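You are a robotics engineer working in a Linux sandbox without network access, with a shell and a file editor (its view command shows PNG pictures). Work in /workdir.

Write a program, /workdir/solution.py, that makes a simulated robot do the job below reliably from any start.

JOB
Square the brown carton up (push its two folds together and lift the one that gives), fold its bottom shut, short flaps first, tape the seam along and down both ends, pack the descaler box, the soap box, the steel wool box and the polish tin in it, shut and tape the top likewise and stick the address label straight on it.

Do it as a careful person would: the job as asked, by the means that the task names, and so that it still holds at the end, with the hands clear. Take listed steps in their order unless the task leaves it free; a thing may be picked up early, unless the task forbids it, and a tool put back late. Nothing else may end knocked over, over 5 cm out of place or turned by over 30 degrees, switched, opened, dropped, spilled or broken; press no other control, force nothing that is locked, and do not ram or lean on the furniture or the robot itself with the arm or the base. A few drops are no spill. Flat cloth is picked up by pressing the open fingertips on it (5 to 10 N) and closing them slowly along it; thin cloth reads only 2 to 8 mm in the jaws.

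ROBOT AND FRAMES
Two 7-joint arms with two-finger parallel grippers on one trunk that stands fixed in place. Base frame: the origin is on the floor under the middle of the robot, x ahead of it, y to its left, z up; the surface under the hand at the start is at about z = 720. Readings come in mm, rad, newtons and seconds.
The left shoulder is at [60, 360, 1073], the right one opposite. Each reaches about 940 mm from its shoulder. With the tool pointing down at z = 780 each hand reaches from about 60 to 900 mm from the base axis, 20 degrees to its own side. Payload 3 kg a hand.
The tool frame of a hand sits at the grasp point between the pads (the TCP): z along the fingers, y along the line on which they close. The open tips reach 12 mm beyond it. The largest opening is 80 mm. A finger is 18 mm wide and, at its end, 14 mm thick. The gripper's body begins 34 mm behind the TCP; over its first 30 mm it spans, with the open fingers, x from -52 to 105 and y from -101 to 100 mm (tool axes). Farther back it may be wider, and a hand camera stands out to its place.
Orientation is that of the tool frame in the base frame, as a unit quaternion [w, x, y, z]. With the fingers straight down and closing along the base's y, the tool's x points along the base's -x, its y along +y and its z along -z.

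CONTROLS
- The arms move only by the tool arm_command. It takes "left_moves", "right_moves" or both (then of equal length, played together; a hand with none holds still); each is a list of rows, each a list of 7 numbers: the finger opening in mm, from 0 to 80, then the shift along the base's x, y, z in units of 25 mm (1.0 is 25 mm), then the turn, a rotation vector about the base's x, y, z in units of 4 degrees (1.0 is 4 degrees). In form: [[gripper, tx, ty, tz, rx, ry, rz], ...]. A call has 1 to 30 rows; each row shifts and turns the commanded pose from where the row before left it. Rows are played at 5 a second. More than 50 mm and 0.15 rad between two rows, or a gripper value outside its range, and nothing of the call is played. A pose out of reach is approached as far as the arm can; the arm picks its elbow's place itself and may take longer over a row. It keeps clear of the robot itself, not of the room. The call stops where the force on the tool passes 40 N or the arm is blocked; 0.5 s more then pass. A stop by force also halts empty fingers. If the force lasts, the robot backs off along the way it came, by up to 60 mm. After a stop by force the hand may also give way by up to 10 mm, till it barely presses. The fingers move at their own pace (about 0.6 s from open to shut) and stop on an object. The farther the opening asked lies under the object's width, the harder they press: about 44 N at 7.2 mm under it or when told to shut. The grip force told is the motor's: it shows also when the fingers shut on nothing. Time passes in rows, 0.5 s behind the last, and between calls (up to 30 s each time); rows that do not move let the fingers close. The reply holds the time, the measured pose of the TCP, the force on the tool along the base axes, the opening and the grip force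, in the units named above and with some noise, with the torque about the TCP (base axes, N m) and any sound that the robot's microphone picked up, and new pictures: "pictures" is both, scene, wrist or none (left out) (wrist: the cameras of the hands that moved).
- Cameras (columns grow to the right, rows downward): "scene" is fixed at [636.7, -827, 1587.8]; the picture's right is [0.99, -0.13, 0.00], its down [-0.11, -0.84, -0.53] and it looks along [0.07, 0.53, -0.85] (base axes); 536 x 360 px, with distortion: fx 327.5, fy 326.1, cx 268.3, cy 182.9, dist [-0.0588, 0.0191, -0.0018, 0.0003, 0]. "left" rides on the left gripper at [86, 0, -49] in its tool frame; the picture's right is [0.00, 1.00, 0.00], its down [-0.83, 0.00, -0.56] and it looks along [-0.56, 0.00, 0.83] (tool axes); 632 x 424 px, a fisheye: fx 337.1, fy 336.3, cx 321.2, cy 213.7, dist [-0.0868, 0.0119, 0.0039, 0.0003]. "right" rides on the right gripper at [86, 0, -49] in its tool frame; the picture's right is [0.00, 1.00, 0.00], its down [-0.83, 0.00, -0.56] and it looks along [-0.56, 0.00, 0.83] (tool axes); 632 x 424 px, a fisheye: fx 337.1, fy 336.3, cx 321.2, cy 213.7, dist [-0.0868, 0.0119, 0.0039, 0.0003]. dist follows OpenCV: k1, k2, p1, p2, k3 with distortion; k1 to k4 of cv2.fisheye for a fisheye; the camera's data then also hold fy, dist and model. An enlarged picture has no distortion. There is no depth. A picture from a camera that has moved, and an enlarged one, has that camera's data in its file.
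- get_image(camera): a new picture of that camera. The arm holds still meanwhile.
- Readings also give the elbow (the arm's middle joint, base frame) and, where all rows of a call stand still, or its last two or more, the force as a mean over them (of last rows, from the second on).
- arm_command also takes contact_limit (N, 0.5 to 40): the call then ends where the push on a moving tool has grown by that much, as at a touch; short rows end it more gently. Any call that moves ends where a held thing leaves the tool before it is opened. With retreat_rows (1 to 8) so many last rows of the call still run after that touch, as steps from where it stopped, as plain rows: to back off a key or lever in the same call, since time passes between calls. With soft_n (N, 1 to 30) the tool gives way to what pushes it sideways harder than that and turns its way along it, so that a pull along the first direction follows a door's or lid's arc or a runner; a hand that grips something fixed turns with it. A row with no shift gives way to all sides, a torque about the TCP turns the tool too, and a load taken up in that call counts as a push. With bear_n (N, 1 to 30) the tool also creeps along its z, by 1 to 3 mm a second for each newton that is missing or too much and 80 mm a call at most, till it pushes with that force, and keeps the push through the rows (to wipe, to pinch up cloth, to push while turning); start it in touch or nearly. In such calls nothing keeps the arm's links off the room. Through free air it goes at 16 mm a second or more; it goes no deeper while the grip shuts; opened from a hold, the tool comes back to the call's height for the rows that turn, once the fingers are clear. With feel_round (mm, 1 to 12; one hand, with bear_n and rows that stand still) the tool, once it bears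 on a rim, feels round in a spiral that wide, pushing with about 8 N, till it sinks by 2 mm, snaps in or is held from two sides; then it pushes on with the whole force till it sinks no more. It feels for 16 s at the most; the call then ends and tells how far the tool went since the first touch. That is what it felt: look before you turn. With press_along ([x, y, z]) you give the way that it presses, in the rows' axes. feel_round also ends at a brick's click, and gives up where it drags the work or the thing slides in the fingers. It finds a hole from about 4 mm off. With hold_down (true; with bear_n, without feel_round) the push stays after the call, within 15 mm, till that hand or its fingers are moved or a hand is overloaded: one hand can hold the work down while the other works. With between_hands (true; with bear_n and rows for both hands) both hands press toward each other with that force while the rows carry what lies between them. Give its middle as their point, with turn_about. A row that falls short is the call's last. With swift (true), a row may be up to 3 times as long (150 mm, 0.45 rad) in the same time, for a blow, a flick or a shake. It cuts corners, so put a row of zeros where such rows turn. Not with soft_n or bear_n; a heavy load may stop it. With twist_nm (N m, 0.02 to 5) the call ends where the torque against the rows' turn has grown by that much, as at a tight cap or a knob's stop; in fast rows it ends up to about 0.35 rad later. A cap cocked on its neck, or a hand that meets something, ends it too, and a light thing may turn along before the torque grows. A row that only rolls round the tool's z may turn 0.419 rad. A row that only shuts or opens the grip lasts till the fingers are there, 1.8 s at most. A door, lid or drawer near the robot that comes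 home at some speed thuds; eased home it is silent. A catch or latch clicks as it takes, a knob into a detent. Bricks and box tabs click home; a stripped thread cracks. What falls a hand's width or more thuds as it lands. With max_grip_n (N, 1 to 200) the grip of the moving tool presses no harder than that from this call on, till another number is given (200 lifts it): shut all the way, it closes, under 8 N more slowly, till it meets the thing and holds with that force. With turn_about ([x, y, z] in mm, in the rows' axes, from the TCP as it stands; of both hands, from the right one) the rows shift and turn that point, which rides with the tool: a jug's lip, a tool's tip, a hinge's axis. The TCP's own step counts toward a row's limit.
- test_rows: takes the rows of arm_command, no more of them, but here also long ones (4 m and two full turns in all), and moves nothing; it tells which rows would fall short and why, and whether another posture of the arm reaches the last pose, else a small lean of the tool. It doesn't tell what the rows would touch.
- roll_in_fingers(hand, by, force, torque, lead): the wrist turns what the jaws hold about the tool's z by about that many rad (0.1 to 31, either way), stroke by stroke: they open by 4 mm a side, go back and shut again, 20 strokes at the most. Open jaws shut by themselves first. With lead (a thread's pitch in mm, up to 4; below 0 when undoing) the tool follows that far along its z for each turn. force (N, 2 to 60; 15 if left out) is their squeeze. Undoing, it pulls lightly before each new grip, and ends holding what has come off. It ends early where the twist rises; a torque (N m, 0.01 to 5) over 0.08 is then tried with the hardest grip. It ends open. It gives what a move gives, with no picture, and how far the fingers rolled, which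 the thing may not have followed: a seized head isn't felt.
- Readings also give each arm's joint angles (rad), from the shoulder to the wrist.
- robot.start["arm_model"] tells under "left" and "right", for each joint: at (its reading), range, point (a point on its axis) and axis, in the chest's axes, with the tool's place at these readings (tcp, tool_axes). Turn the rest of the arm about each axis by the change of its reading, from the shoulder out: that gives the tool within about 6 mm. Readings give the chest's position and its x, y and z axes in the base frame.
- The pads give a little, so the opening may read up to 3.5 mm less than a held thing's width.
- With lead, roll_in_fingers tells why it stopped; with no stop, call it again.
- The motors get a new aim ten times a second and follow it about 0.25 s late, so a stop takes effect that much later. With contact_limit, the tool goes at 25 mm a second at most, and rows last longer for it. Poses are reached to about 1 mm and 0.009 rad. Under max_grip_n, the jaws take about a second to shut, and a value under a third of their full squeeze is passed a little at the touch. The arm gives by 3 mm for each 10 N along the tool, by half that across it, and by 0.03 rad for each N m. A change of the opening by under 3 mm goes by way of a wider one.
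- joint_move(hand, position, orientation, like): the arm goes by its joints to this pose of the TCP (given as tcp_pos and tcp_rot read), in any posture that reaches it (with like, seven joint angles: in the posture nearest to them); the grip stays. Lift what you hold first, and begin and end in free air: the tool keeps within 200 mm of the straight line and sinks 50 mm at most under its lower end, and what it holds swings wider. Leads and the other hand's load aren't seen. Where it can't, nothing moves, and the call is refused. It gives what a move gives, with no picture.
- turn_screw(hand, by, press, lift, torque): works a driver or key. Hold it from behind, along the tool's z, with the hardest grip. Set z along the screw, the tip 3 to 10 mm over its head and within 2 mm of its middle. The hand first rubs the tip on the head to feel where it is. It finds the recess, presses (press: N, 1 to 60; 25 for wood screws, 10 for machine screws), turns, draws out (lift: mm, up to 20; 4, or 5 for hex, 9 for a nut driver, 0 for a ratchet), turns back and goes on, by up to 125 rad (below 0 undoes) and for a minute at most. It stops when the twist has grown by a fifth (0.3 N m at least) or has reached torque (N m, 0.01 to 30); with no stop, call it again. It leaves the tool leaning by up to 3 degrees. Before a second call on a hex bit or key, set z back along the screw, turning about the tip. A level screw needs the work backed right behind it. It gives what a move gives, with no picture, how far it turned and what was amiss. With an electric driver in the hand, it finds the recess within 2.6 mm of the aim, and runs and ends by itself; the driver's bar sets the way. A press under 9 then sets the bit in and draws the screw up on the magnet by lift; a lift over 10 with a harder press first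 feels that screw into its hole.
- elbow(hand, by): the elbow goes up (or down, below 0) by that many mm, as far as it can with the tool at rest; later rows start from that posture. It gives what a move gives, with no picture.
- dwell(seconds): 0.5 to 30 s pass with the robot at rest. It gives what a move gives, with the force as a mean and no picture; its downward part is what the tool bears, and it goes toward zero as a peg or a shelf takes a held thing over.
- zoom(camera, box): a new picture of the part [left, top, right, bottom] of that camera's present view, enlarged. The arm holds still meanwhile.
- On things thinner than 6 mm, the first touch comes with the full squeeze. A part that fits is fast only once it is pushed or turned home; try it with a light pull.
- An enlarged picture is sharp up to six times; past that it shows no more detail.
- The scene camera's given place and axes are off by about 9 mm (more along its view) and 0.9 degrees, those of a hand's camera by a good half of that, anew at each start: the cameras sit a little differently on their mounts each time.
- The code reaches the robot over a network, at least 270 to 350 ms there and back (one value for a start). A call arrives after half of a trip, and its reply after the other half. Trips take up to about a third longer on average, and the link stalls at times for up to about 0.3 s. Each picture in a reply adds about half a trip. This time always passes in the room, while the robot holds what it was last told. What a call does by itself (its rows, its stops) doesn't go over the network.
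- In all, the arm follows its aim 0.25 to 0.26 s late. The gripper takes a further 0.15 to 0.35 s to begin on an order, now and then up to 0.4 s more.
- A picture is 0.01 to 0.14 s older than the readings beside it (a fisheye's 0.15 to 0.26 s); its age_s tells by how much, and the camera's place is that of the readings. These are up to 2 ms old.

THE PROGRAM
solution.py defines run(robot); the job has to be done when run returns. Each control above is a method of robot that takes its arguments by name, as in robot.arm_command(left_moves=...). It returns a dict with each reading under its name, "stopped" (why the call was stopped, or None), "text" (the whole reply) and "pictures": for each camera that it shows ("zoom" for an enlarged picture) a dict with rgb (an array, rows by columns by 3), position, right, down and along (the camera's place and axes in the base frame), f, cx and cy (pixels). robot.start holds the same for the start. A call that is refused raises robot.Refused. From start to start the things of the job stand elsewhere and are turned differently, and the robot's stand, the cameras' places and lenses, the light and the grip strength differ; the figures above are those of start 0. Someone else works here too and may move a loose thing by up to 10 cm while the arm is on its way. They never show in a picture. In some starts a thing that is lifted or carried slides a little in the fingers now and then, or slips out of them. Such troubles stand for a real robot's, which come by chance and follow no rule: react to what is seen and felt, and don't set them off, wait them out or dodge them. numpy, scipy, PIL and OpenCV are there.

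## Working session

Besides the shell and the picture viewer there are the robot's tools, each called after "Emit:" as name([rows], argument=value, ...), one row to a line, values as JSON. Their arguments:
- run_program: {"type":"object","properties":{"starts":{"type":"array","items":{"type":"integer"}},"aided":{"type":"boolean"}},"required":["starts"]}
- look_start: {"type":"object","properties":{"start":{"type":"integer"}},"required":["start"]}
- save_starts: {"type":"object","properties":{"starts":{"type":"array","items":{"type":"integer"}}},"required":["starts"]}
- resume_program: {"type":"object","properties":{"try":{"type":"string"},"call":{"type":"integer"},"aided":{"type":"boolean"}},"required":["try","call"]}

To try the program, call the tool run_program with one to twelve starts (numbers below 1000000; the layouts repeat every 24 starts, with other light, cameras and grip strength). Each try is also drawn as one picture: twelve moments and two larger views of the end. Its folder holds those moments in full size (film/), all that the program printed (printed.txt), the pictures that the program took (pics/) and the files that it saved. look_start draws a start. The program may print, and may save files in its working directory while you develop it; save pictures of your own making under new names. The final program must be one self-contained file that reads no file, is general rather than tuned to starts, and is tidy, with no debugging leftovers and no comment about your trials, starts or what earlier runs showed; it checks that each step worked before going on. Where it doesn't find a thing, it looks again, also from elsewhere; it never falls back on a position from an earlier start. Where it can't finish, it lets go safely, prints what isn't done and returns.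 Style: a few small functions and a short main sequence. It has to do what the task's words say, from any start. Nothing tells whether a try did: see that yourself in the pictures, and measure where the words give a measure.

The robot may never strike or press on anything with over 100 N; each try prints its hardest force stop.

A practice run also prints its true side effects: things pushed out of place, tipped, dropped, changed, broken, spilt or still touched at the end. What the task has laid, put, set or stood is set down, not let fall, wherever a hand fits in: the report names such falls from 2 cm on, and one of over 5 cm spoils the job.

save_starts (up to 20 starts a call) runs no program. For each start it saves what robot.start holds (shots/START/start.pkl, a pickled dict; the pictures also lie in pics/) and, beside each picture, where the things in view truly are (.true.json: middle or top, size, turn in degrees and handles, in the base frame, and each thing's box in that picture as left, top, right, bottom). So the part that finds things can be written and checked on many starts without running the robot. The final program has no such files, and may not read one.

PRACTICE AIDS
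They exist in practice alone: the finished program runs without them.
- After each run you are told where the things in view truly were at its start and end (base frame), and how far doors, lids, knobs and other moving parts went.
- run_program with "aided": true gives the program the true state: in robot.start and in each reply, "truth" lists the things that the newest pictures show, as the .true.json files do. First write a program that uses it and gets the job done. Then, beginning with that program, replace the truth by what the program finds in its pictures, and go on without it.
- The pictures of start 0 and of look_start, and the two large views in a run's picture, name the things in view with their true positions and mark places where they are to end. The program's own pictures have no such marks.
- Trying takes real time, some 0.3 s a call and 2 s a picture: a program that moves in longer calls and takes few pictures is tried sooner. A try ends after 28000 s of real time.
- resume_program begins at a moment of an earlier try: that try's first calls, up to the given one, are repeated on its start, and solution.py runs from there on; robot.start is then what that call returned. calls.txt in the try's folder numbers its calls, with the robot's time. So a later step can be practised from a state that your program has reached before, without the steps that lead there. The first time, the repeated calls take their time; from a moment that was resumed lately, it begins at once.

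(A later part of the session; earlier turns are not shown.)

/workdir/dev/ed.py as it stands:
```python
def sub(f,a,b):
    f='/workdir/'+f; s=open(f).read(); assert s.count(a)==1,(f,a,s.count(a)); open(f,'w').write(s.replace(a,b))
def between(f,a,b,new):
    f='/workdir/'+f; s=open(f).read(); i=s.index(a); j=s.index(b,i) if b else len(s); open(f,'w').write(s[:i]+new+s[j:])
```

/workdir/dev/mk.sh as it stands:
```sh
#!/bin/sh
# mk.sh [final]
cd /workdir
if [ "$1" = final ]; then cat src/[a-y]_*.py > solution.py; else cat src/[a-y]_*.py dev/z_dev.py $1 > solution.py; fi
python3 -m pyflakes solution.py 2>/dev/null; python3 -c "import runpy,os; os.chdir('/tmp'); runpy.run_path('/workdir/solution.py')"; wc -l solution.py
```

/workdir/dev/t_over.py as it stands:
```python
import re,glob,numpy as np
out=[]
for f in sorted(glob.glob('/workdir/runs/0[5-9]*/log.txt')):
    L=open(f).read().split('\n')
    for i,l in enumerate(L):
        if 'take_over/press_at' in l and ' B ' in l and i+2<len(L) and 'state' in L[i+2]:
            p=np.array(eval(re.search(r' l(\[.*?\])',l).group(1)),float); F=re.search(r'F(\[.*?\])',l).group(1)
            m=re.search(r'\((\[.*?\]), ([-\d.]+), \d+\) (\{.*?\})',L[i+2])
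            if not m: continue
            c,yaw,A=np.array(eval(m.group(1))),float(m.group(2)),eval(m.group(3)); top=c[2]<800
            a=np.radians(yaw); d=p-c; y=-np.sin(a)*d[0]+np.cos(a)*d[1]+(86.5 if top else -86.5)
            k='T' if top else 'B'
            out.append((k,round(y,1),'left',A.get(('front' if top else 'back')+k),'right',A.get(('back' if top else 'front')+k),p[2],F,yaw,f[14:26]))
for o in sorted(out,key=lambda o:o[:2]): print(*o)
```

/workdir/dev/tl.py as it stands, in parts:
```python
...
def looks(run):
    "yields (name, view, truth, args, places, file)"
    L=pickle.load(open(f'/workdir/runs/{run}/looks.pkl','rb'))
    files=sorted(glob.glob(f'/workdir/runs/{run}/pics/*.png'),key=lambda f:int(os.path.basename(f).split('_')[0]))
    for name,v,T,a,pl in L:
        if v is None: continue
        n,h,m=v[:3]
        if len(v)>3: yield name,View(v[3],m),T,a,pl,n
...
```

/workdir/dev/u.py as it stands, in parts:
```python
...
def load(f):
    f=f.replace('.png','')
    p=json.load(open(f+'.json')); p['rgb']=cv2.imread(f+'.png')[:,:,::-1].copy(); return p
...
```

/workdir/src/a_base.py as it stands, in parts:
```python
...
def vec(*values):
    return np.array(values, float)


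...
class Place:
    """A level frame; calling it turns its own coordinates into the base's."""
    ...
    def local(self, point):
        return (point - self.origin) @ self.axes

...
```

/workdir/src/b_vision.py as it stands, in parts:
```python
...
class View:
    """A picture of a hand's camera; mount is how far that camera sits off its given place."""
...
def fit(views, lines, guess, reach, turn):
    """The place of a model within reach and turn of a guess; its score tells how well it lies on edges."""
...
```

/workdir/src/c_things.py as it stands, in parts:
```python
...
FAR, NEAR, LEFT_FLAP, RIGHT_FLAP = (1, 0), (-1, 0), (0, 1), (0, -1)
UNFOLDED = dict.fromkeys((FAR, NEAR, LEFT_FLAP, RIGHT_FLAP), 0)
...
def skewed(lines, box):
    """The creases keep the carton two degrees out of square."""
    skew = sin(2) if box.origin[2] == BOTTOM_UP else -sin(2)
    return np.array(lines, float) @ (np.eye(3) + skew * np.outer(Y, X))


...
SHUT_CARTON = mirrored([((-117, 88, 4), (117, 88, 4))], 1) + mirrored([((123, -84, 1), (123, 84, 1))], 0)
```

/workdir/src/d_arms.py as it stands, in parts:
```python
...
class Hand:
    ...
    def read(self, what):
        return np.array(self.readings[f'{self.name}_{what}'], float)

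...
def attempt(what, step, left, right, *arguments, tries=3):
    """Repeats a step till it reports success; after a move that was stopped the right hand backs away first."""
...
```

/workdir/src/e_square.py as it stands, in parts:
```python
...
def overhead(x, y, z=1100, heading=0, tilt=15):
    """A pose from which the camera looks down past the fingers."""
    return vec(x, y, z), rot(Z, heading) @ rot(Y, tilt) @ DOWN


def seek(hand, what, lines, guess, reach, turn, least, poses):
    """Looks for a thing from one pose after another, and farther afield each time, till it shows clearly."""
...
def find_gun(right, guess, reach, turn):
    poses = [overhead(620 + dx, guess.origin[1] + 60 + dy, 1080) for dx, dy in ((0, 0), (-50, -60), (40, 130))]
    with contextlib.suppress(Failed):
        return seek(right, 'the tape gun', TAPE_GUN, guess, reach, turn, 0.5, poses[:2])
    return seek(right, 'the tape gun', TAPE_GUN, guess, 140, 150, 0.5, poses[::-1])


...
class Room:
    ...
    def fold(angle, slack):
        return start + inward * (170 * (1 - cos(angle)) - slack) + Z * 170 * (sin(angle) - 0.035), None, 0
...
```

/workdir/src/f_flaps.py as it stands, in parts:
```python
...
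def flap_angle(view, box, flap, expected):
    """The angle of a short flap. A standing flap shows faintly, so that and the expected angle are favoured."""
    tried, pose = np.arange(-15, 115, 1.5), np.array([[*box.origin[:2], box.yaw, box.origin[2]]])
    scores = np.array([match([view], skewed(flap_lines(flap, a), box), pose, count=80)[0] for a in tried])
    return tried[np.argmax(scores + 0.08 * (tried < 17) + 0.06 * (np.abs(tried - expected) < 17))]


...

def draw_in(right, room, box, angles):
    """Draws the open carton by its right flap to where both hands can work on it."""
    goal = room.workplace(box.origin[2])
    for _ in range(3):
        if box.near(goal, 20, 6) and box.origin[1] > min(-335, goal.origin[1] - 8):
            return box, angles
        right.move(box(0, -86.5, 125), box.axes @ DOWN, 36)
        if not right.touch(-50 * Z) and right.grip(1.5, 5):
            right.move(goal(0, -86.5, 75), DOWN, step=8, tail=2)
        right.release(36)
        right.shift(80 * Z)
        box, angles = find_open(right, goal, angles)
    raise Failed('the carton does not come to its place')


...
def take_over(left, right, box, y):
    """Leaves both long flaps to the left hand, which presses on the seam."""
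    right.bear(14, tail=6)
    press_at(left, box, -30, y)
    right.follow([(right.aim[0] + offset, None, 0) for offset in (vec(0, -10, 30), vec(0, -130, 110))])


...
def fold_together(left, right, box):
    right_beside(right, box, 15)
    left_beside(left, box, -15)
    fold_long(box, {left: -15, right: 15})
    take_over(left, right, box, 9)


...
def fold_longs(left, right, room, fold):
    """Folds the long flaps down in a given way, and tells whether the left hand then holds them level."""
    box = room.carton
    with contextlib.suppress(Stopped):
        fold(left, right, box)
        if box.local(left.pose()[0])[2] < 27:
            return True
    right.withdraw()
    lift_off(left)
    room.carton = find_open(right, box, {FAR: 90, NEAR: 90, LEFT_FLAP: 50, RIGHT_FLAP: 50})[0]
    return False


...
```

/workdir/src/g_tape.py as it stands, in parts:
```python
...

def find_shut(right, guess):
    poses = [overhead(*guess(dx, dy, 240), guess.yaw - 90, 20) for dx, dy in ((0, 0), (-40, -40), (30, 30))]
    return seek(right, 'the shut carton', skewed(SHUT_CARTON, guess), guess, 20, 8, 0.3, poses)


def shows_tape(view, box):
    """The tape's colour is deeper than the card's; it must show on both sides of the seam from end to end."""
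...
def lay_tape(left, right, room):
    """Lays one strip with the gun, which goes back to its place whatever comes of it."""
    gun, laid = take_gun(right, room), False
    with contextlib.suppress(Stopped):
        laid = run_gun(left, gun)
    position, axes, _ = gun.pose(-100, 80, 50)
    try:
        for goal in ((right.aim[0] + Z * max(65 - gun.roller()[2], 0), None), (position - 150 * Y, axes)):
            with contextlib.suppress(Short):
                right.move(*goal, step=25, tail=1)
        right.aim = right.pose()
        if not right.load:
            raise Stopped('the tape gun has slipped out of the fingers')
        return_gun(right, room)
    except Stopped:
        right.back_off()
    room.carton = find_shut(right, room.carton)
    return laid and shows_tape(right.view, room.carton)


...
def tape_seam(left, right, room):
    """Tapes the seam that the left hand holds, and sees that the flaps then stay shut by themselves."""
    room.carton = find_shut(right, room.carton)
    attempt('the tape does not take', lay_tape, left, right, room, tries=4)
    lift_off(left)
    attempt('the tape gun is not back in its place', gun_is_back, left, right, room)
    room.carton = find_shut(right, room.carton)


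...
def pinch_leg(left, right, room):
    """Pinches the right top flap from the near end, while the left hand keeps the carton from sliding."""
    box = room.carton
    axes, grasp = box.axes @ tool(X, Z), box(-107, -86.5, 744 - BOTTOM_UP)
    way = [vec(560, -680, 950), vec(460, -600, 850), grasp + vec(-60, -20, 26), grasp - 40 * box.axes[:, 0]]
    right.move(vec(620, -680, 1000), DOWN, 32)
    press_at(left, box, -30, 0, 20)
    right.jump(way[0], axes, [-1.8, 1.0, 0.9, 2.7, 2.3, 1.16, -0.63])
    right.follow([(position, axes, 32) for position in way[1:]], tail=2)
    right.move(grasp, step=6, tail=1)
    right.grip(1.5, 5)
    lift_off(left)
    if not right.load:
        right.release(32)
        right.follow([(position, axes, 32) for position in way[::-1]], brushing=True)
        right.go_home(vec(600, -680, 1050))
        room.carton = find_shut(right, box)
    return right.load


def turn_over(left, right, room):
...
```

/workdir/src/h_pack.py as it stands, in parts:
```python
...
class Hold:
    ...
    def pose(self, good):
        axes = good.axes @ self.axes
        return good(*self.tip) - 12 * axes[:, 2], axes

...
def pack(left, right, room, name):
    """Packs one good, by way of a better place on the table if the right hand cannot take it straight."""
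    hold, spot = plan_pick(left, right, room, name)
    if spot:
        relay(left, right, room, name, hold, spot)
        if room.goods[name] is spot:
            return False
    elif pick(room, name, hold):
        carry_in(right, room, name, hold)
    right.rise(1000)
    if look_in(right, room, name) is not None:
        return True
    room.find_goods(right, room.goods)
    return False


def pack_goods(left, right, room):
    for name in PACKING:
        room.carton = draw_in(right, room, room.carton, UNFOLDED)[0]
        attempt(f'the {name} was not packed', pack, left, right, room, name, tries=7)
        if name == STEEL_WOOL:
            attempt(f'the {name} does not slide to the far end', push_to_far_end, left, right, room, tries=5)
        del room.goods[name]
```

```bash
cd /workdir && cat > dev/t_flap.py <<'E'
import pickle,glob,sys,numpy as np
exec(''.join(open(f).read() for f in sorted(glob.glob('/workdir/src/[a-y]_*.py'))))
for f in sorted(glob.glob('/workdir/runs/07[49]*/looks.pkl')):
    o=[]
    for name,v,T,a,pl in pickle.load(open(f,'rb')):
        if name!='find_shut': continue
        view=View(v[3],v[2]); g=Place(pl[0][0],pl[0][1],pl[0][3],pl[0][2]); top=g.origin[2]<850
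        box=fit([view],skewed(SHUT_CARTON,g),g,20,8)
        t=T.get('brown carton %s flap'%('back top' if top else 'front bottom'),{}).get('now')
        o.append('%s%.0f/%s'%('T' if top else 'B',flap_angle(view,box,RIGHT_FLAP,90),t and round(t)))
    print(f[14:26],*o)
E
python3 dev/t_flap.py; python3 dev/t_over.py | cut -c1-60 | awk '{printf "%s %s L%s R%s | ",$1,$2,$4,$6}'
```

```text
074_start114 B84/84 B62/90 B62/90 T92/90 T62/90 T62/90 T62/90
074_start115 B88/87 B62/90 B62/90 T92/90 T62/90 T62/90 T2/90
074_start116 B88/87 B62/90 B62/90 T90/90 T62/90 T62/90 T62/90
074_start117 B87/85 B62/90 B62/90 T92/90 T62/90 T62/90 T62/90
074_start120 B88/86 B62/90 B62/90 T92/90 T62/90 T62/90 T62/90
079_start122 B87/84 B84/84
079_start123 B52/53 B93/-34 B96/-16 B-15/-15 B-12/-10
079_start124 B88/87 B63/90 B63/90
079_start126 B86/83 B60/90 B62/90 T90/87 T62/90 T60/90 T62/90 T62/90
079_start127 B82/82 B62/90 B63/90
079_start128 B87/85 B62/90 B62/90 T92/90 T62/90 T62/90 T62/90 T62/90
079_start129 B86/84 B62/90 B62/90
079_start131 B87/85 B62/90 B62/90 T90/88 T62/90 T62/90 T62/90 T62/90
079_start132 B86/86 B62/90 B62/90 T92/90 T62/90 T62/90 T62/90 T62/90
079_start137 B52/53 B98/-26 B-8/-7 B-9/-8 B-9/-8
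B -10.0 L82 R90 | B -7.2 L84 R90 | B -6.9 L84 R90 | B -6.0 L85 R90 | B -5.7 L85 R90 | B -4.9 L85 R90 | B -4.9 L85 R90 | B -4.9 L85 R90 | B -4.8 L85 R90 | B -4.3 L85 R90 | B -3.9 L86 R90 | B -3.9 L85 R90 | B -3.9 L85 R90 | B -3.5 L86 R90 | B -3.0 L86 R90 | B -2.8 L86 R90 | B -2.5 L87 R90 | B -2.5 L87 R90 | B -2.5 L86 R90 | B -2.4 L86 R90 | B -1.8 L86 R90 | B -1.8 L86 R90 | B -1.5 L87 R90 | B -1.4 L87 R90 | B -1.3 L87 R90 | B 0.0 L88 R90 | B 1.0 L88 R90 | B 1.1 L88 R90 | B 1.7 L88 R90 | B 2.1 L89 R90 | B 7.0 L90 R87 | B 7.0 L90 R87 | B 8.0 L90 R87 | B 8.5 L90 R86 | B 8.7 L90 R85 | B 9.0 L90 R86 | B 9.5 L90 R85 | B 10.0 L90 R85 | B 11.0 L90 R84 | B 11.1 L90 R85 | B 11.7 L90 R84 | B 12.5 L90 R83 | B 13.1 L90 R53 | B 13.3 L90 R82 | B 13.6 L90 R53 | T -1.7 L87 R90 | T -1.6 L87 R90 | T -0.6 L88 R90 | T -0.1 L88 R90 | T 0.0 L88 R90 | T 1.5 L89 R90 | T 1.5 L89 R90 | T 2.0 L90 R90 | T 2.5 L89 R90 | T 2.9 L90 R90 | T 3.2 L90 R90 | T 3.3 L90 R90 | T 3.8 L90 R90 | T 5.0 L90 R89 | T 5.9 L90 R88 | T 6.0 L90 R88 | T 6.4 L90 R87 | T 7.0 L90 R87 | T 7.2 L90 R86 | T 7.5 L90 R87 | T 7.5 L90 R86 | T 7.9 L90 R86 | T 8.0 L90 R86 | T 8.5 L90 R85 | T 9.0 L90 R85 | 
```

```bash
cd /workdir && python3 - <<'E'
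exec(open('dev/ed.py').read())
sub('src/f_flaps.py',"take_over(left, right, box, 9)","take_over(left, right, box, 4)")
sub('src/f_flaps.py',"""        if box.local(left.pose()[0])[2] < 27:
            return True
""","""        room.carton = find_shut(right, box)
        if box.local(left.pose()[0])[2] < 27 and flap_angle(right.view, room.carton, RIGHT_FLAP, 90) > 75:
            return True
""")
sub('src/f_flaps.py',"""    with contextlib.suppress(Stopped):
        fold(left, right, box)""","""    with contextlib.suppress(Failed):
        fold(left, right, box)""")
fs='''def find_shut(right, guess):
    poses = [overhead(*guess(dx, dy, 240), guess.yaw - 90, 20) for dx, dy in ((0, 0), (-40, -40), (30, 30))]
    return seek(right, 'the shut carton', skewed(SHUT_CARTON, guess), guess, 20, 8, 0.3, poses)


'''
sub('src/g_tape.py',fs,'')
sub('src/f_flaps.py',"def draw_in(",fs+"def draw_in(")
sub('src/g_tape.py','''by themselves."""
    room.carton = find_shut(right, room.carton)
''','''by themselves."""
''')
sub('src/g_tape.py',"way = [vec(560, -680, 950), vec(460, -600, 850), grasp + vec(-60, -20, 26), grasp - 40 * box.axes[:, 0]]",
 "way = [vec(560, -680, 950), vec(465, -600, 920), grasp + vec(-55, -60, 156), grasp + vec(-50, -10, 86), grasp - 40 * axes[:, 2]]")
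sub('src/h_pack.py','''straight."""
    hold, spot = plan_pick''','''straight."""
    room.carton = draw_in(right, room, room.carton, UNFOLDED)[0]
    hold, spot = plan_pick''')
sub('src/h_pack.py','''        room.carton = draw_in(right, room, room.carton, UNFOLDED)[0]
        attempt(f''','''        attempt(f''')
E
grep -h "pinch_leg" runs/079_start12[679]/log.txt runs/074_start116/log.txt | sed -e 's/ M\[[^]]*\]//g' -e 's/  */ /g' | cut -c1-230; cat runs/081*/log.txt | sed -e 's/ M\[[^]]*\]//g' -e 's/  */ /g' | cut -c1-120 | head -16
```

```text
171 422s turn_over/pinch_leg:1127 r[621,-684,996] F[0,0,1] g32.2 
172 424s pinch_leg/press_at:886 l[587,-45,1085] F[-1,0,0] g0.0 
173 427s pinch_leg/press_at:887 l[591,-313,947] F[1,0,0] g0.0 
174 429s pinch_leg/press_at:888 l[591,-315,923] F[0,0,4] g0.0 
175 431s pinch_leg/press_at:889 B l[591,-315,923] F[-4,1,20] g0.0 
176 435s turn_over/pinch_leg:1129 J r[559,-680,950] F[0,0,0] g32.2 q[-1.9,0.7,1.1,2.3,2.0,0.8,0.0] 
177 438s turn_over/pinch_leg:1130 r[478,-406,743] F[0,0,0] g32.2 
178 441s turn_over/pinch_leg:1131 r[518,-406,744] F[-6,-1,0] g32.1 
179 443s turn_over/pinch_leg:1132 r[520,-405,744] F[-3,1,0] g3.3 
180 446s pinch_leg/lift_off:893 l[590,-114,1060] F[0,1,0] g0.0 
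180 446s turn_over/pinch_leg:1127 r[622,-683,1001] F[0,0,0] g32.4 
181 448s pinch_leg/press_at:886 l[594,-49,1086] F[1,0,1] g0.0 
182 451s pinch_leg/press_at:887 l[606,-318,944] F[-1,1,0] g0.0 
183 454s pinch_leg/press_at:888 l[607,-318,924] F[0,0,2] g0.0 touch 
184 456s pinch_leg/press_at:889 B l[606,-319,922] F[-3,1,19] g0.0 
185 460s turn_over/pinch_leg:1129 J r[560,-680,950] F[-1,0,0] g32.4 q[-1.9,0.8,1.1,2.3,1.9,0.8,0.1] 
186 462s turn_over/pinch_leg:1130 r[472,-464,784] F[0,0,0] g32.4 q[-1.8,1.2,0.8,2.6,2.0,1.0,-0.6] STOP row 10 (right hand): the arm was blocked; the commanded pose is now the measured one TXT ['the right forearm leant on something
171 425s turn_over/pinch_leg:1127 r[619,-678,1000] F[-1,0,0] g32.2 
172 426s pinch_leg/press_at:886 l[596,-43,1084] F[0,0,0] g0.0 
173 430s pinch_leg/press_at:887 l[604,-313,946] F[1,0,0] g0.0 
174 432s pinch_leg/press_at:888 l[604,-314,923] F[-1,0,2] g0.0 
175 434s pinch_leg/press_at:889 B l[604,-315,923] F[-2,0,20] g0.0 
176 438s turn_over/pinch_leg:1129 J r[560,-680,950] F[0,0,0] g32.2 q[-1.9,0.8,1.1,2.3,2.0,0.8,0.1] 
177 442s turn_over/pinch_leg:1130 r[467,-465,786] F[1,0,0] g32.2 q[-1.7,1.1,0.7,2.6,2.0,1.1,-0.6] STOP row 10 (right hand): the arm was blocked; the commanded pose is now the measured one TXT ['the right forearm leant on something
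182 453s turn_over/pinch_leg:1127 r[622,-678,1000] F[0,0,1] g31.8 
183 455s pinch_leg/press_at:886 l[605,-313,944] F[1,0,0] g0.0 
184 456s pinch_leg/press_at:887 l[603,-315,945] F[0,0,0] g0.0 
185 458s pinch_leg/press_at:888 l[603,-316,923] F[0,0,0] g0.0 touch 
186 461s pinch_leg/press_at:889 B l[603,-317,923] F[-2,-1,20] g0.0 
187 464s turn_over/pinch_leg:1129 J r[560,-680,950] F[0,-1,1] g31.8 q[-1.9,0.8,1.1,2.3,2.0,0.8,0.1] 
188 467s turn_over/pinch_leg:1130 r[468,-461,785] F[-1,0,0] g31.8 q[-1.8,1.2,0.8,2.6,2.0,1.1,-0.7] STOP row 10 (right hand): the arm was blocked; the commanded pose is now the measured one TXT ['the right forearm leant on somethin
172 420s turn_over/pinch_leg:1127 r[618,-678,1002] F[0,-1,0] g32.3 
173 421s pinch_leg/press_at:886 l[599,-29,1086] F[1,-1,0] g0.0 
174 424s pinch_leg/press_at:887 l[610,-306,946] F[0,0,0] g0.0 
175 427s pinch_leg/press_at:888 l[609,-306,923] F[-1,1,4] g0.0 
176 429s pinch_leg/press_at:889 B l[609,-307,923] F[-3,0,20] g0.0 
177 433s turn_over/pinch_leg:1129 J r[560,-679,951] F[0,0,-1] g32.3 q[-1.9,0.8,1.1,2.3,2.0,0.8,0.0] 
178 436s turn_over/pinch_leg:1130 r[492,-397,745] F[0,0,0] g32.3 
179 438s turn_over/pinch_leg:1131 r[535,-396,744] F[-4,1,0] g32.3 
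180 441s turn_over/pinch_leg:1132 r[536,-396,743] F[-1,-2,0] g3.1 
181 443s pinch_leg/lift_off:893 l[609,-108,1056] F[-1,1,-1] g0.0 
1 1s r[526,-265,1101] F[0,0,0] g80.0 
2 4s r[621,-682,1002] F[0,1,1] g31.6 
3 8s J r[560,-680,950] F[1,1,0] g31.6 q[-1.9,0.8,1.1,2.3,1.9,0.8,0.1] 
[ 50.3 -614.9 1278.8] [-1.902, 0.761, 1.134, 2.293, 1.944, 0.773, 0.098]
4 10s r[458,-600,922] F[0,0,0] g31.6 
[ -3.7 -579.4 1304.4] [-2.19, 0.654, 1.201, 2.669, 1.929, 0.941, -0.045]
5 12s r[466,-471,898] F[0,1,0] g31.6 
[ 26. -609.1 1280. ] [-2.007, 0.754, 1.157, 2.836, 2.215, 1.023, -0.424]
6 13s r[472,-419,829] F[0,1,0] g31.6 
[ 77.9 -662.8 1194.2] [-1.712, 1.009, 0.841, 2.752, 2.185, 1.134, -0.675]
7 14s r[469,-412,743] F[0,0,0] g31.6 
[ 112.5 -679. 1113.9] [-1.56, 1.236, 0.613, 2.573, 2.042, 1.204, -0.733]
8 16s r[471,-422,830] F[0,1,0] g31.6 
[ 80.2 -661.3 1199.3] [-1.714, 0.993, 0.846, 2.758, 2.19, 1.136, -0.663]
9 18s r[463,-470,900] F[-1,0,0] g31.6 
[ 28.9 -603.7 1287. ] [-2.018, 0.731, 1.169, 2.848, 2.217, 1.031, -0.41]
```

```bash
cd /workdir && sh dev/mk.sh
```

```text
1599 solution.py
```

Emit:
run_program(starts=[145,146,147,148,149,151,153,154,157,158,159,161], aided=true)

```text
start 145: the program ran to its end; ended at 1034 s after 447 calls; force stops 0; side effects: none; picture: runs/082_start145/film.png
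truly, at the start (base frame, mm): brown carton middle [688.0, -225.0, 722.0], turned -89.0 degrees; descaler box middle [615.0, -31.0, 751.0], turned -170.0 degrees; brown carton inside top [644.0, -226.0, 809.0], turned -89.0 degrees; soap box middle [723.0, -12.0, 742.0], turned -170.0 degrees; steel wool box middle [599.0, 60.0, 747.0], turned -170.0 degrees; polish tin middle [708.0, 79.0, 741.0], turned 100.0 degrees; address label middle [858.0, 61.0, 795.0], turned -79.0 degrees; grey board middle [661.0, 23.0, 723.0], turned 100.0 degrees; orange t-shirt middle [678.0, 315.0, 751.0]; brown carton front bottom flap middle [595.0, -227.0, 722.0], turned to -0.0 degrees (shut 90.0, open 0.0); brown carton left bottom flap middle [598.0, -192.0, 729.0], turned to 0.1 degrees (shut 90.0, open 0.0); brown carton back bottom flap middle [598.0, -397.0, 732.0], turned to 0.1 degrees (shut 90.0, open 0.0); wash basket middle [800.0, 305.0, 762.0], turned -90.0 degrees; label feeder middle [883.0, 67.0, 757.0], turned -79.0 degrees; brown carton left wall middle [688.0, -190.0, 729.0], turned to 2.0 degrees (shut 90.0, open 0.0); brown carton back wall middle [692.0, -395.0, 732.0], turned to 178.0 degrees (shut 90.0, open 0.0)
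truly, at the end (base frame, mm): brown carton middle [631.0, -230.0, 772.0], turned 6.0 degrees; descaler box middle [633.0, -287.0, 780.0], turned -85.0 degrees; soap box middle [633.0, -278.0, 739.0], turned -86.0 degrees; steel wool box middle [726.0, -279.0, 748.0], turned -85.0 degrees; polish tin middle [642.0, -365.0, 739.0], turned -45.0 degrees; address label middle [623.0, -275.0, 825.0], turned -84.0 degrees; brown carton back top flap middle [650.0, -359.0, 823.0], turned to 90.0 degrees (shut 90.0, open 0.0); blue tape gun middle [722.0, -649.0, 749.0], turned 6.0 degrees; brown carton back wall middle [654.0, -402.0, 772.0], turned to 92.1 degrees (shut 90.0, open 0.0); brown carton left top flap middle [564.0, -322.0, 818.0], turned to 91.2 degrees (shut 90.0, open 0.0); orange t-shirt middle [678.0, 315.0, 751.0]; brown carton right top flap middle [721.0, -309.0, 819.0], turned to 89.9 degrees (shut 90.0, open 0.0); brown carton left wall middle [521.0, -328.0, 772.0], turned to 87.9 degrees (shut 90.0, open 0.0); brown carton front top flap middle [635.0, -273.0, 823.0], turned to 90.2 degrees (shut 90.0, open 0.0); brown carton back bottom flap middle [650.0, -359.0, 722.0], turned to 90.0 degrees (shut 90.0, open 0.0); brown carton left bottom flap middle [564.0, -322.0, 725.0], turned to 89.7 degrees (shut 90.0, open 0.0)
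truly, parts that move: brown carton front bottom flap turns from 90 (shut) to 0 (open) degrees: -0 at the start, -0 to 90.4 on the way, 90 at the end; brown carton left bottom flap turns from 90 (shut) to 0 (open) degrees: 0.1 at the start, -0 to 159.2 on the way, 89.7 at the end; brown carton back bottom flap turns from 90 (shut) to 0 (open) degrees: 0.1 at the start, -3.2 to 90.3 on the way, 90 at the end; brown carton left wall turns from 90 (shut) to 0 (open) degrees: 2 at the start, 2 to 133.7 on the way, 87.9 at the end; brown carton back wall turns from 90 (shut) to 0 (open) degrees: 178 at the start, 46.3 to 178 on the way, 92.1 at the end; brown carton back top flap turns from 90 (shut) to 0 (open) degrees: 0.1 at the start, -6.6 to 90.3 on the way, 90 at the end; brown carton front top flap turns from 90 (shut) to 0 (open) degrees: -0 at the start, -2.5 to 90.3 on the way, 90.2 at the end; brown carton left top flap turns from 90 (shut) to 0 (open) degrees: 0.1 at the start, 0.1 to 153.2 on the way, 91.2 at the end

start 146: the program ran to its end; ended at 999 s after 447 calls; force stops 0; side effects: none; picture: runs/082_start146/film.png
truly, at the start (base frame, mm): brown carton middle [691.0, -282.0, 722.0], turned -92.0 degrees; descaler box middle [725.0, 60.0, 751.0], turned 4.0 degrees; brown carton inside top [647.0, -280.0, 808.0], turned -92.0 degrees; soap box middle [616.0, 52.0, 742.0], turned 4.0 degrees; steel wool box middle [732.0, -32.0, 747.0], turned 4.0 degrees; polish tin middle [622.0, -40.0, 741.0], turned -86.0 degrees; address label middle [860.0, 22.0, 795.0], turned -71.0 degrees; brown carton back bottom flap middle [591.0, -448.0, 732.0], turned to 0.0 degrees (shut 90.0, open 0.0); brown carton right bottom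 flap middle [593.0, -483.0, 725.0], turned to -0.0 degrees (shut 90.0, open 0.0); brown carton front bottom flap middle [598.0, -278.0, 722.0], turned to 0.0 degrees (shut 90.0, open 0.0); brown carton left bottom flap middle [603.0, -243.0, 729.0], turned to 0.0 degrees (shut 90.0, open 0.0); brown carton back wall middle [685.0, -452.0, 732.0], turned to 178.0 degrees (shut 90.0, open 0.0); grey board middle [674.0, 11.0, 723.0], turned -86.0 degrees; orange t-shirt middle [678.0, 315.0, 751.0]; brown carton right wall middle [683.0, -487.0, 725.0], turned to 2.0 degrees (shut 90.0, open 0.0); brown carton left wall middle [693.0, -247.0, 729.0], turned to 2.0 degrees (shut 90.0, open 0.0)
truly, at the end (base frame, mm): brown carton middle [630.0, -233.0, 772.0], turned -4.0 degrees; descaler box middle [633.0, -293.0, 780.0], turned 86.0 degrees; soap box middle [631.0, -284.0, 739.0], turned 86.0 degrees; steel wool box middle [716.0, -290.0, 748.0], turned 87.0 degrees; polish tin middle [620.0, -362.0, 739.0], turned 180.0 degrees; address label middle [620.0, -278.0, 825.0], turned -94.0 degrees; brown carton back top flap middle [627.0, -364.0, 823.0], turned to 90.0 degrees (shut 90.0, open 0.0); brown carton back wall middle [624.0, -407.0, 772.0], turned to 92.2 degrees (shut 90.0, open 0.0); blue tape gun middle [730.0, -633.0, 749.0], turned -6.0 degrees; orange t-shirt middle [678.0, 315.0, 751.0]; brown carton right top flap middle [706.0, -327.0, 819.0], turned to 89.9 degrees (shut 90.0, open 0.0); brown carton left top flap middle [549.0, -313.0, 818.0], turned to 92.0 degrees (shut 90.0, open 0.0); brown carton front top flap middle [627.0, -276.0, 823.0], turned to 90.2 degrees (shut 90.0, open 0.0); brown carton back bottom flap middle [627.0,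 -364.0, 722.0], turned to 90.0 degrees (shut 90.0, open 0.0); brown carton left wall middle [506.0, -311.0, 772.0], turned to 87.8 degrees (shut 90.0, open 0.0); brown carton right wall middle [749.0, -329.0, 772.0], turned to 87.8 degrees (shut 90.0, open 0.0)
truly, parts that move: brown carton back bottom flap turns from 90 (shut) to 0 (open) degrees: 0 at the start, -3 to 90.4 on the way, 90 at the end; brown carton right bottom flap turns from 90 (shut) to 0 (open) degrees: -0 at the start, -0.5 to 157.4 on the way, 89.8 at the end; brown carton front bottom flap turns from 90 (shut) to 0 (open) degrees: 0 at the start, 0 to 90.4 on the way, 90 at the end; brown carton left bottom flap turns from 90 (shut) to 0 (open) degrees: 0 at the start, 0 to 157.4 on the way, 89.9 at the end; brown carton back wall turns from 90 (shut) to 0 (open) degrees: 178 at the start, 46.6 to 178 on the way, 92.2 at the end; brown carton right wall turns from 90 (shut) to 0 (open) degrees: 2 at the start, 2 to 133.4 on the way, 87.8 at the end; brown carton left wall turns from 90 (shut) to 0 (open) degrees: 2 at the start, 2 to 133.4 on the way, 87.8 at the end; brown carton back top flap turns from 90 (shut) to 0 (open) degrees: 0 at the start, -5 to 90.3 on the way, 90 at the end

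start 147: the program ran to its end; ended at 1094 s after 479 calls; force stops 0; side effects: none; picture: runs/082_start147/film.png
truly, at the start (base frame, mm): brown carton middle [711.0, -297.0, 722.0], turned -75.0 degrees; descaler box middle [702.0, 74.0, 751.0], turned 78.0 degrees; brown carton inside top [668.0, -309.0, 808.0], turned -75.0 degrees; soap box middle [678.0, -33.0, 742.0], turned 78.0 degrees; steel wool box middle [792.0, 54.0, 747.0], turned 78.0 degrees; polish tin middle [768.0, -53.0, 741.0], turned -12.0 degrees; address label middle [907.0, 71.0, 795.0], turned -84.0 degrees; grey board middle [734.0, 11.0, 723.0], turned -12.0 degrees; orange t-shirt middle [678.0, 315.0, 751.0]; brown carton left bottom flap middle [615.0, -288.0, 729.0], turned to 0.0 degrees (shut 90.0, open 0.0); brown carton front bottom flap middle [620.0, -322.0, 722.0], turned to 0.0 degrees (shut 90.0, open 0.0); wash basket middle [800.0, 305.0, 762.0], turned -90.0 degrees; brown carton left wall middle [701.0, -264.0, 729.0], turned to 2.0 degrees (shut 90.0, open 0.0); label feeder middle [933.0, 74.0, 757.0], turned -84.0 degrees; brown carton back bottom flap middle [666.0, -486.0, 732.0], turned to 0.0 degrees (shut 90.0, open 0.0); teal t-shirt middle [930.0, 302.0, 756.0]
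truly, at the end (base frame, mm): brown carton middle [628.0, -231.0, 772.0], turned -2.0 degrees; descaler box middle [633.0, -288.0, 780.0], turned 88.0 degrees; soap box middle [633.0, -283.0, 739.0], turned 89.0 degrees; steel wool box middle [719.0, -290.0, 748.0], turned 88.0 degrees; address label middle [624.0, -274.0, 825.0], turned -91.0 degrees; brown carton back top flap middle [630.0, -362.0, 823.0], turned to 90.0 degrees (shut 90.0, open 0.0); brown carton back wall middle [629.0, -405.0, 772.0], turned to 92.1 degrees (shut 90.0, open 0.0); blue tape gun middle [712.0, -691.0, 749.0], turned 16.0 degrees; orange t-shirt middle [678.0, 315.0, 751.0]; brown carton left top flap middle [550.0, -315.0, 817.0], turned to 93.4 degrees (shut 90.0, open 0.0); brown carton right top flap middle [707.0, -322.0, 819.0], turned to 89.9 degrees (shut 90.0, open 0.0); brown carton front top flap middle [627.0, -275.0, 823.0], turned to 90.2 degrees (shut 90.0, open 0.0); brown carton left wall middle [507.0, -315.0, 772.0], turned to 87.9 degrees (shut 90.0, open 0.0); brown carton right wall middle [750.0, -322.0, 772.0], turned to 87.9 degrees (shut 90.0, open 0.0)
truly, parts that move: brown carton left bottom flap turns from 90 (shut) to 0 (open) degrees: 0 at the start, 0 to 155.8 on the way, 89.8 at the end; brown carton front bottom flap turns from 90 (shut) to 0 (open) degrees: 0 at the start, 0 to 90.4 on the way, 90 at the end; brown carton left wall turns from 90 (shut) to 0 (open) degrees: 2 at the start, 2 to 132.5 on the way, 87.9 at the end; brown carton back bottom flap turns from 90 (shut) to 0 (open) degrees: 0 at the start, -3.1 to 90.3 on the way, 90 at the end; brown carton back wall turns from 90 (shut) to 0 (open) degrees: 178 at the start, 47.5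 to 178 on the way, 92.1 at the end; brown carton left top flap turns from 90 (shut) to 0 (open) degrees: 0 at the start, 0 to 155.6 on the way, 93.4 at the end; brown carton front top flap turns from 90 (shut) to 0 (open) degrees: 0 at the start, -2.7 to 90.4 on the way, 90.2 at the end; brown carton back top flap turns from 90 (shut) to 0 (open) degrees: 0 at the start, -6.6 to 90.3 on the way, 90 at the end

start 148: the program ran to its end; ended at 1009 s after 439 calls; force stops 0; side effects: parcel label is still touched; picture: runs/082_start148/film.png
truly, at the start (base frame, mm): brown carton middle [667.0, -359.0, 722.0], turned -89.0 degrees; descaler box middle [725.0, -41.0, 751.0], turned 4.0 degrees; brown carton inside top [622.0, -361.0, 808.0], turned -89.0 degrees; soap box middle [615.0, -49.0, 742.0], turned 4.0 degrees; steel wool box middle [732.0, -132.0, 747.0], turned 4.0 degrees; polish tin middle [622.0, -141.0, 741.0], turned -86.0 degrees; address label middle [874.0, -74.0, 795.0], turned -97.0 degrees; brown carton front bottom flap middle [573.0, -362.0, 722.0], turned to 0.0 degrees (shut 90.0, open 0.0); brown carton left bottom flap middle [576.0, -327.0, 729.0], turned to 0.0 degrees (shut 90.0, open 0.0); brown carton back bottom flap middle [577.0, -532.0, 732.0], turned to 0.0 degrees (shut 90.0, open 0.0); brown carton left wall middle [666.0, -324.0, 729.0], turned to 2.0 degrees (shut 90.0, open 0.0); brown carton back wall middle [671.0, -529.0, 732.0], turned to 178.0 degrees (shut 90.0, open 0.0)
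truly, at the end (base frame, mm): brown carton middle [627.0, -229.0, 772.0], turned 2.0 degrees; descaler box middle [638.0, -284.0, 780.0], turned 93.0 degrees; brown carton inside top [631.0, -316.0, 728.0], turned 2.0 degrees; soap box middle [636.0, -283.0, 739.0], turned 93.0 degrees; steel wool box middle [721.0, -280.0, 748.0], turned 93.0 degrees; polish tin middle [635.0, -362.0, 739.0], turned -173.0 degrees; address label middle [584.0, -566.0, 1037.0], turned 154.0 degrees; brown carton back top flap middle [639.0, -359.0, 823.0], turned to 90.0 degrees (shut 90.0, open 0.0); brown carton back wall middle [641.0, -402.0, 772.0], turned to 92.1 degrees (shut 90.0, open 0.0); brown carton left top flap middle [555.0, -318.0, 816.0], turned to 94.8 degrees (shut 90.0, open 0.0); brown carton right top flap middle [713.0, -314.0, 819.0], turned to 89.9 degrees (shut 90.0, open 0.0); blue tape gun middle [727.0, -791.0, 749.0], turned 23.0 degrees; brown carton front top flap middle [629.0, -272.0, 823.0], turned to 90.2 degrees (shut 90.0, open 0.0); brown carton left wall middle [512.0, -321.0, 772.0], turned to 87.9 degrees (shut 90.0, open 0.0); orange t-shirt middle [678.0, 215.0, 751.0]; brown carton back bottom flap middle [639.0, -359.0, 722.0], turned to 90.0 degrees (shut 90.0, open 0.0)
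truly, parts that move: brown carton front bottom flap turns from 90 (shut) to 0 (open) degrees: 0 at the start, 0 to 90.4 on the way, 90 at the end; brown carton left bottom flap turns from 90 (shut) to 0 (open) degrees: 0 at the start, 0 to 156.1 on the way, 89.7 at the end; brown carton back bottom flap turns from 90 (shut) to 0 (open) degrees: 0 at the start, -3.1 to 90.3 on the way, 90 at the end; brown carton left wall turns from 90 (shut) to 0 (open) degrees: 2 at the start, 2 to 132.5 on the way, 87.9 at the end; brown carton back wall turns from 90 (shut) to 0 (open) degrees: 178 at the start, 47.5 to 178 on the way, 92.1 at the end; brown carton left top flap turns from 90 (shut) to 0 (open) degrees: 0 at the start, 0 to 158.3 on the way, 94.8 at the end; brown carton front top flap turns from 90 (shut) to 0 (open) degrees: 0 at the start, -1.5 to 90.4 on the way, 90.2 at the end; brown carton back top flap turns from 90 (shut) to 0 (open) degrees: 0 at the start, -7.8 to 90.3 on the way, 90 at the end
Stopped: the label on the carton was not found. Not done: stick the label on

start 149: the program ran to its end; ended at 1125 s after 511 calls; force stops 0; side effects: none; picture: runs/082_start149/film.png
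truly, at the start (base frame, mm): brown carton middle [687.0, -231.0, 722.0], turned -81.0 degrees; descaler box middle [751.0, 84.0, 751.0], turned -14.0 degrees; brown carton inside top [643.0, -238.0, 808.0], turned -81.0 degrees; soap box middle [644.0, 111.0, 742.0], turned -14.0 degrees; steel wool box middle [728.0, -5.0, 747.0], turned -14.0 degrees; polish tin middle [622.0, 22.0, 741.0], turned -104.0 degrees; address label middle [869.0, 77.0, 795.0], turned -90.0 degrees; orange t-shirt middle [678.0, 365.0, 751.0]; brown carton back bottom flap middle [622.0, -414.0, 732.0], turned to 0.0 degrees (shut 90.0, open 0.0); brown carton front bottom flap middle [594.0, -246.0, 722.0], turned to 0.0 degrees (shut 90.0, open 0.0); grey board middle [686.0, 54.0, 723.0], turned -104.0 degrees; brown carton left bottom flap middle [592.0, -211.0, 729.0], turned to 0.0 degrees (shut 90.0, open 0.0); wash basket middle [800.0, 355.0, 762.0], turned -90.0 degrees; brown carton back wall middle [715.0, -399.0, 732.0], turned to 178.0 degrees (shut 90.0, open 0.0); brown carton left wall middle [681.0, -196.0, 729.0], turned to 2.0 degrees (shut 90.0, open 0.0); label feeder middle [895.0, 77.0, 757.0], turned -90.0 degrees
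truly, at the end (base frame, mm): brown carton middle [635.0, -232.0, 772.0], turned -2.0 degrees; descaler box middle [636.0, -294.0, 780.0], turned 87.0 degrees; brown carton inside top [633.0, -319.0, 728.0], turned -2.0 degrees; address label middle [629.0, -275.0, 825.0], turned -91.0 degrees; brown carton back top flap middle [638.0, -362.0, 823.0], turned to 90.0 degrees (shut 90.0, open 0.0); blue tape gun middle [711.0, -620.0, 749.0], turned 9.0 degrees; brown carton back wall middle [637.0, -406.0, 772.0], turned to 92.2 degrees (shut 90.0, open 0.0); brown carton left top flap middle [557.0, -315.0, 816.0], turned to 94.1 degrees (shut 90.0, open 0.0); orange t-shirt middle [678.0, 365.0, 751.0]; brown carton right top flap middle [715.0, -322.0, 819.0], turned to 89.9 degrees (shut 90.0, open 0.0); brown carton front top flap middle [634.0, -275.0, 823.0], turned to 90.2 degrees (shut 90.0, open 0.0); brown carton left wall middle [514.0, -316.0, 772.0], turned to 87.8 degrees (shut 90.0, open 0.0); brown carton right wall middle [758.0, -322.0, 772.0], turned to 87.8 degrees (shut 90.0, open 0.0)
truly, parts that move: brown carton back bottom flap turns from 90 (shut) to 0 (open) degrees: 0 at the start, -3.1 to 90.3 on the way, 90 at the end; brown carton front bottom flap turns from 90 (shut) to 0 (open) degrees: 0 at the start, 0 to 90.4 on the way, 90 at the end; brown carton left bottom flap turns from 90 (shut) to 0 (open) degrees: 0 at the start, 0 to 157.3 on the way, 89.7 at the end; brown carton back wall turns from 90 (shut) to 0 (open) degrees: 178 at the start, 46.6 to 178 on the way, 92.2 at the end; brown carton left wall turns from 90 (shut) to 0 (open) degrees: 2 at the start, 2 to 133.4 on the way, 87.8 at the end; brown carton back top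 flap turns from 90 (shut) to 0 (open) degrees: 0 at the start, -7.4 to 90.3 on the way, 90 at the end; brown carton front top flap turns from 90 (shut) to 0 (open) degrees: 0 at the start, -1.4 to 90.4 on the way, 90.2 at the end; brown carton left top flap turns from 90 (shut) to 0 (open) degrees: 0 at the start, 0 to 159 on the way, 94.1 at the end

start 151: the program ran to its end; ended at 1069 s after 481 calls; force stops 0; side effects: none; picture: runs/082_start151/film.png
truly, at the start (base frame, mm): brown carton middle [705.0, -239.0, 722.0], turned -106.0 degrees; descaler box middle [736.0, 135.0, 751.0], turned -3.0 degrees; brown carton inside top [662.0, -227.0, 808.0], turned -106.0 degrees; soap box middle [627.0, 141.0, 742.0], turned -3.0 degrees; steel wool box middle [731.0, 43.0, 747.0], turned -3.0 degrees; polish tin middle [621.0, 50.0, 741.0], turned -93.0 degrees; address label middle [863.0, 94.0, 795.0], turned -87.0 degrees; brown carton back bottom flap middle [569.0, -377.0, 732.0], turned to 0.0 degrees (shut 90.0, open 0.0); brown carton right bottom flap middle [563.0, -412.0, 725.0], turned to -0.0 degrees (shut 90.0, open 0.0); brown carton front bottom flap middle [614.0, -214.0, 722.0], turned to 0.0 degrees (shut 90.0, open 0.0); brown carton left bottom flap middle [628.0, -181.0, 729.0], turned to 0.0 degrees (shut 90.0, open 0.0); brown carton back wall middle [659.0, -403.0, 732.0], turned to 178.0 degrees (shut 90.0, open 0.0); brown carton left wall middle [714.0, -205.0, 729.0], turned to 2.0 degrees (shut 90.0, open 0.0); grey board middle [679.0, 93.0, 723.0], turned -93.0 degrees; brown carton back top flap middle [749.0, -428.0, 732.0], turned to 0.0 degrees (shut 90.0, open 0.0); brown carton front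 top flap middle [795.0, -264.0, 722.0], turned to 0.0 degrees (shut 90.0, open 0.0)
truly, at the end (base frame, mm): brown carton middle [633.0, -231.0, 772.0], turned -1.0 degrees; descaler box middle [637.0, -290.0, 780.0], turned 88.0 degrees; address label middle [626.0, -272.0, 825.0], turned -91.0 degrees; brown carton back top flap middle [636.0, -361.0, 823.0], turned to 90.0 degrees (shut 90.0, open 0.0); blue tape gun middle [719.0, -637.0, 749.0], turned 16.0 degrees; brown carton back wall middle [635.0, -404.0, 772.0], turned to 92.1 degrees (shut 90.0, open 0.0); brown carton left top flap middle [556.0, -314.0, 817.0], turned to 92.5 degrees (shut 90.0, open 0.0); brown carton right top flap middle [713.0, -321.0, 819.0], turned to 89.9 degrees (shut 90.0, open 0.0); orange t-shirt middle [678.0, 365.0, 751.0]; brown carton front top flap middle [632.0, -274.0, 823.0], turned to 90.2 degrees (shut 90.0, open 0.0); brown carton left wall middle [513.0, -315.0, 772.0], turned to 87.9 degrees (shut 90.0, open 0.0); grey board middle [679.0, 93.0, 723.0], turned -93.0 degrees; brown carton right wall middle [756.0, -320.0, 772.0], turned to 87.9 degrees (shut 90.0, open 0.0)
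truly, parts that move: brown carton back bottom flap turns from 90 (shut) to 0 (open) degrees: 0 at the start, -3.1 to 90.3 on the way, 90 at the end; brown carton right bottom flap turns from 90 (shut) to 0 (open) degrees: -0 at the start, -0 to 157.3 on the way, 89.8 at the end; brown carton front bottom flap turns from 90 (shut) to 0 (open) degrees: 0 at the start, 0 to 90.4 on the way, 90 at the end; brown carton left bottom flap turns from 90 (shut) to 0 (open) degrees: 0 at the start, 0 to 157.8 on the way, 89.8 at the end; brown carton back wall turns from 90 (shut) to 0 (open) degrees: 178 at the start, 46.9 to 178 on the way, 92.1 at the end; brown carton left wall turns from 90 (shut) to 0 (open) degrees: 2 at the start, 2 to 133.1 on the way, 87.9 at the end; brown carton back top flap turns from 90 (shut) to 0 (open) degrees: 0 at the start, -5.4 to 90.3 on the way, 90 at the end; brown carton front top flap turns from 90 (shut) to 0 (open) degrees: 0 at the start, -2 to 90.3 on the way, 90.2 at the end

start 153: the program ran to its end; ended at 1103 s after 488 calls; force stops 0; side effects: none; picture: runs/082_start153/film.png
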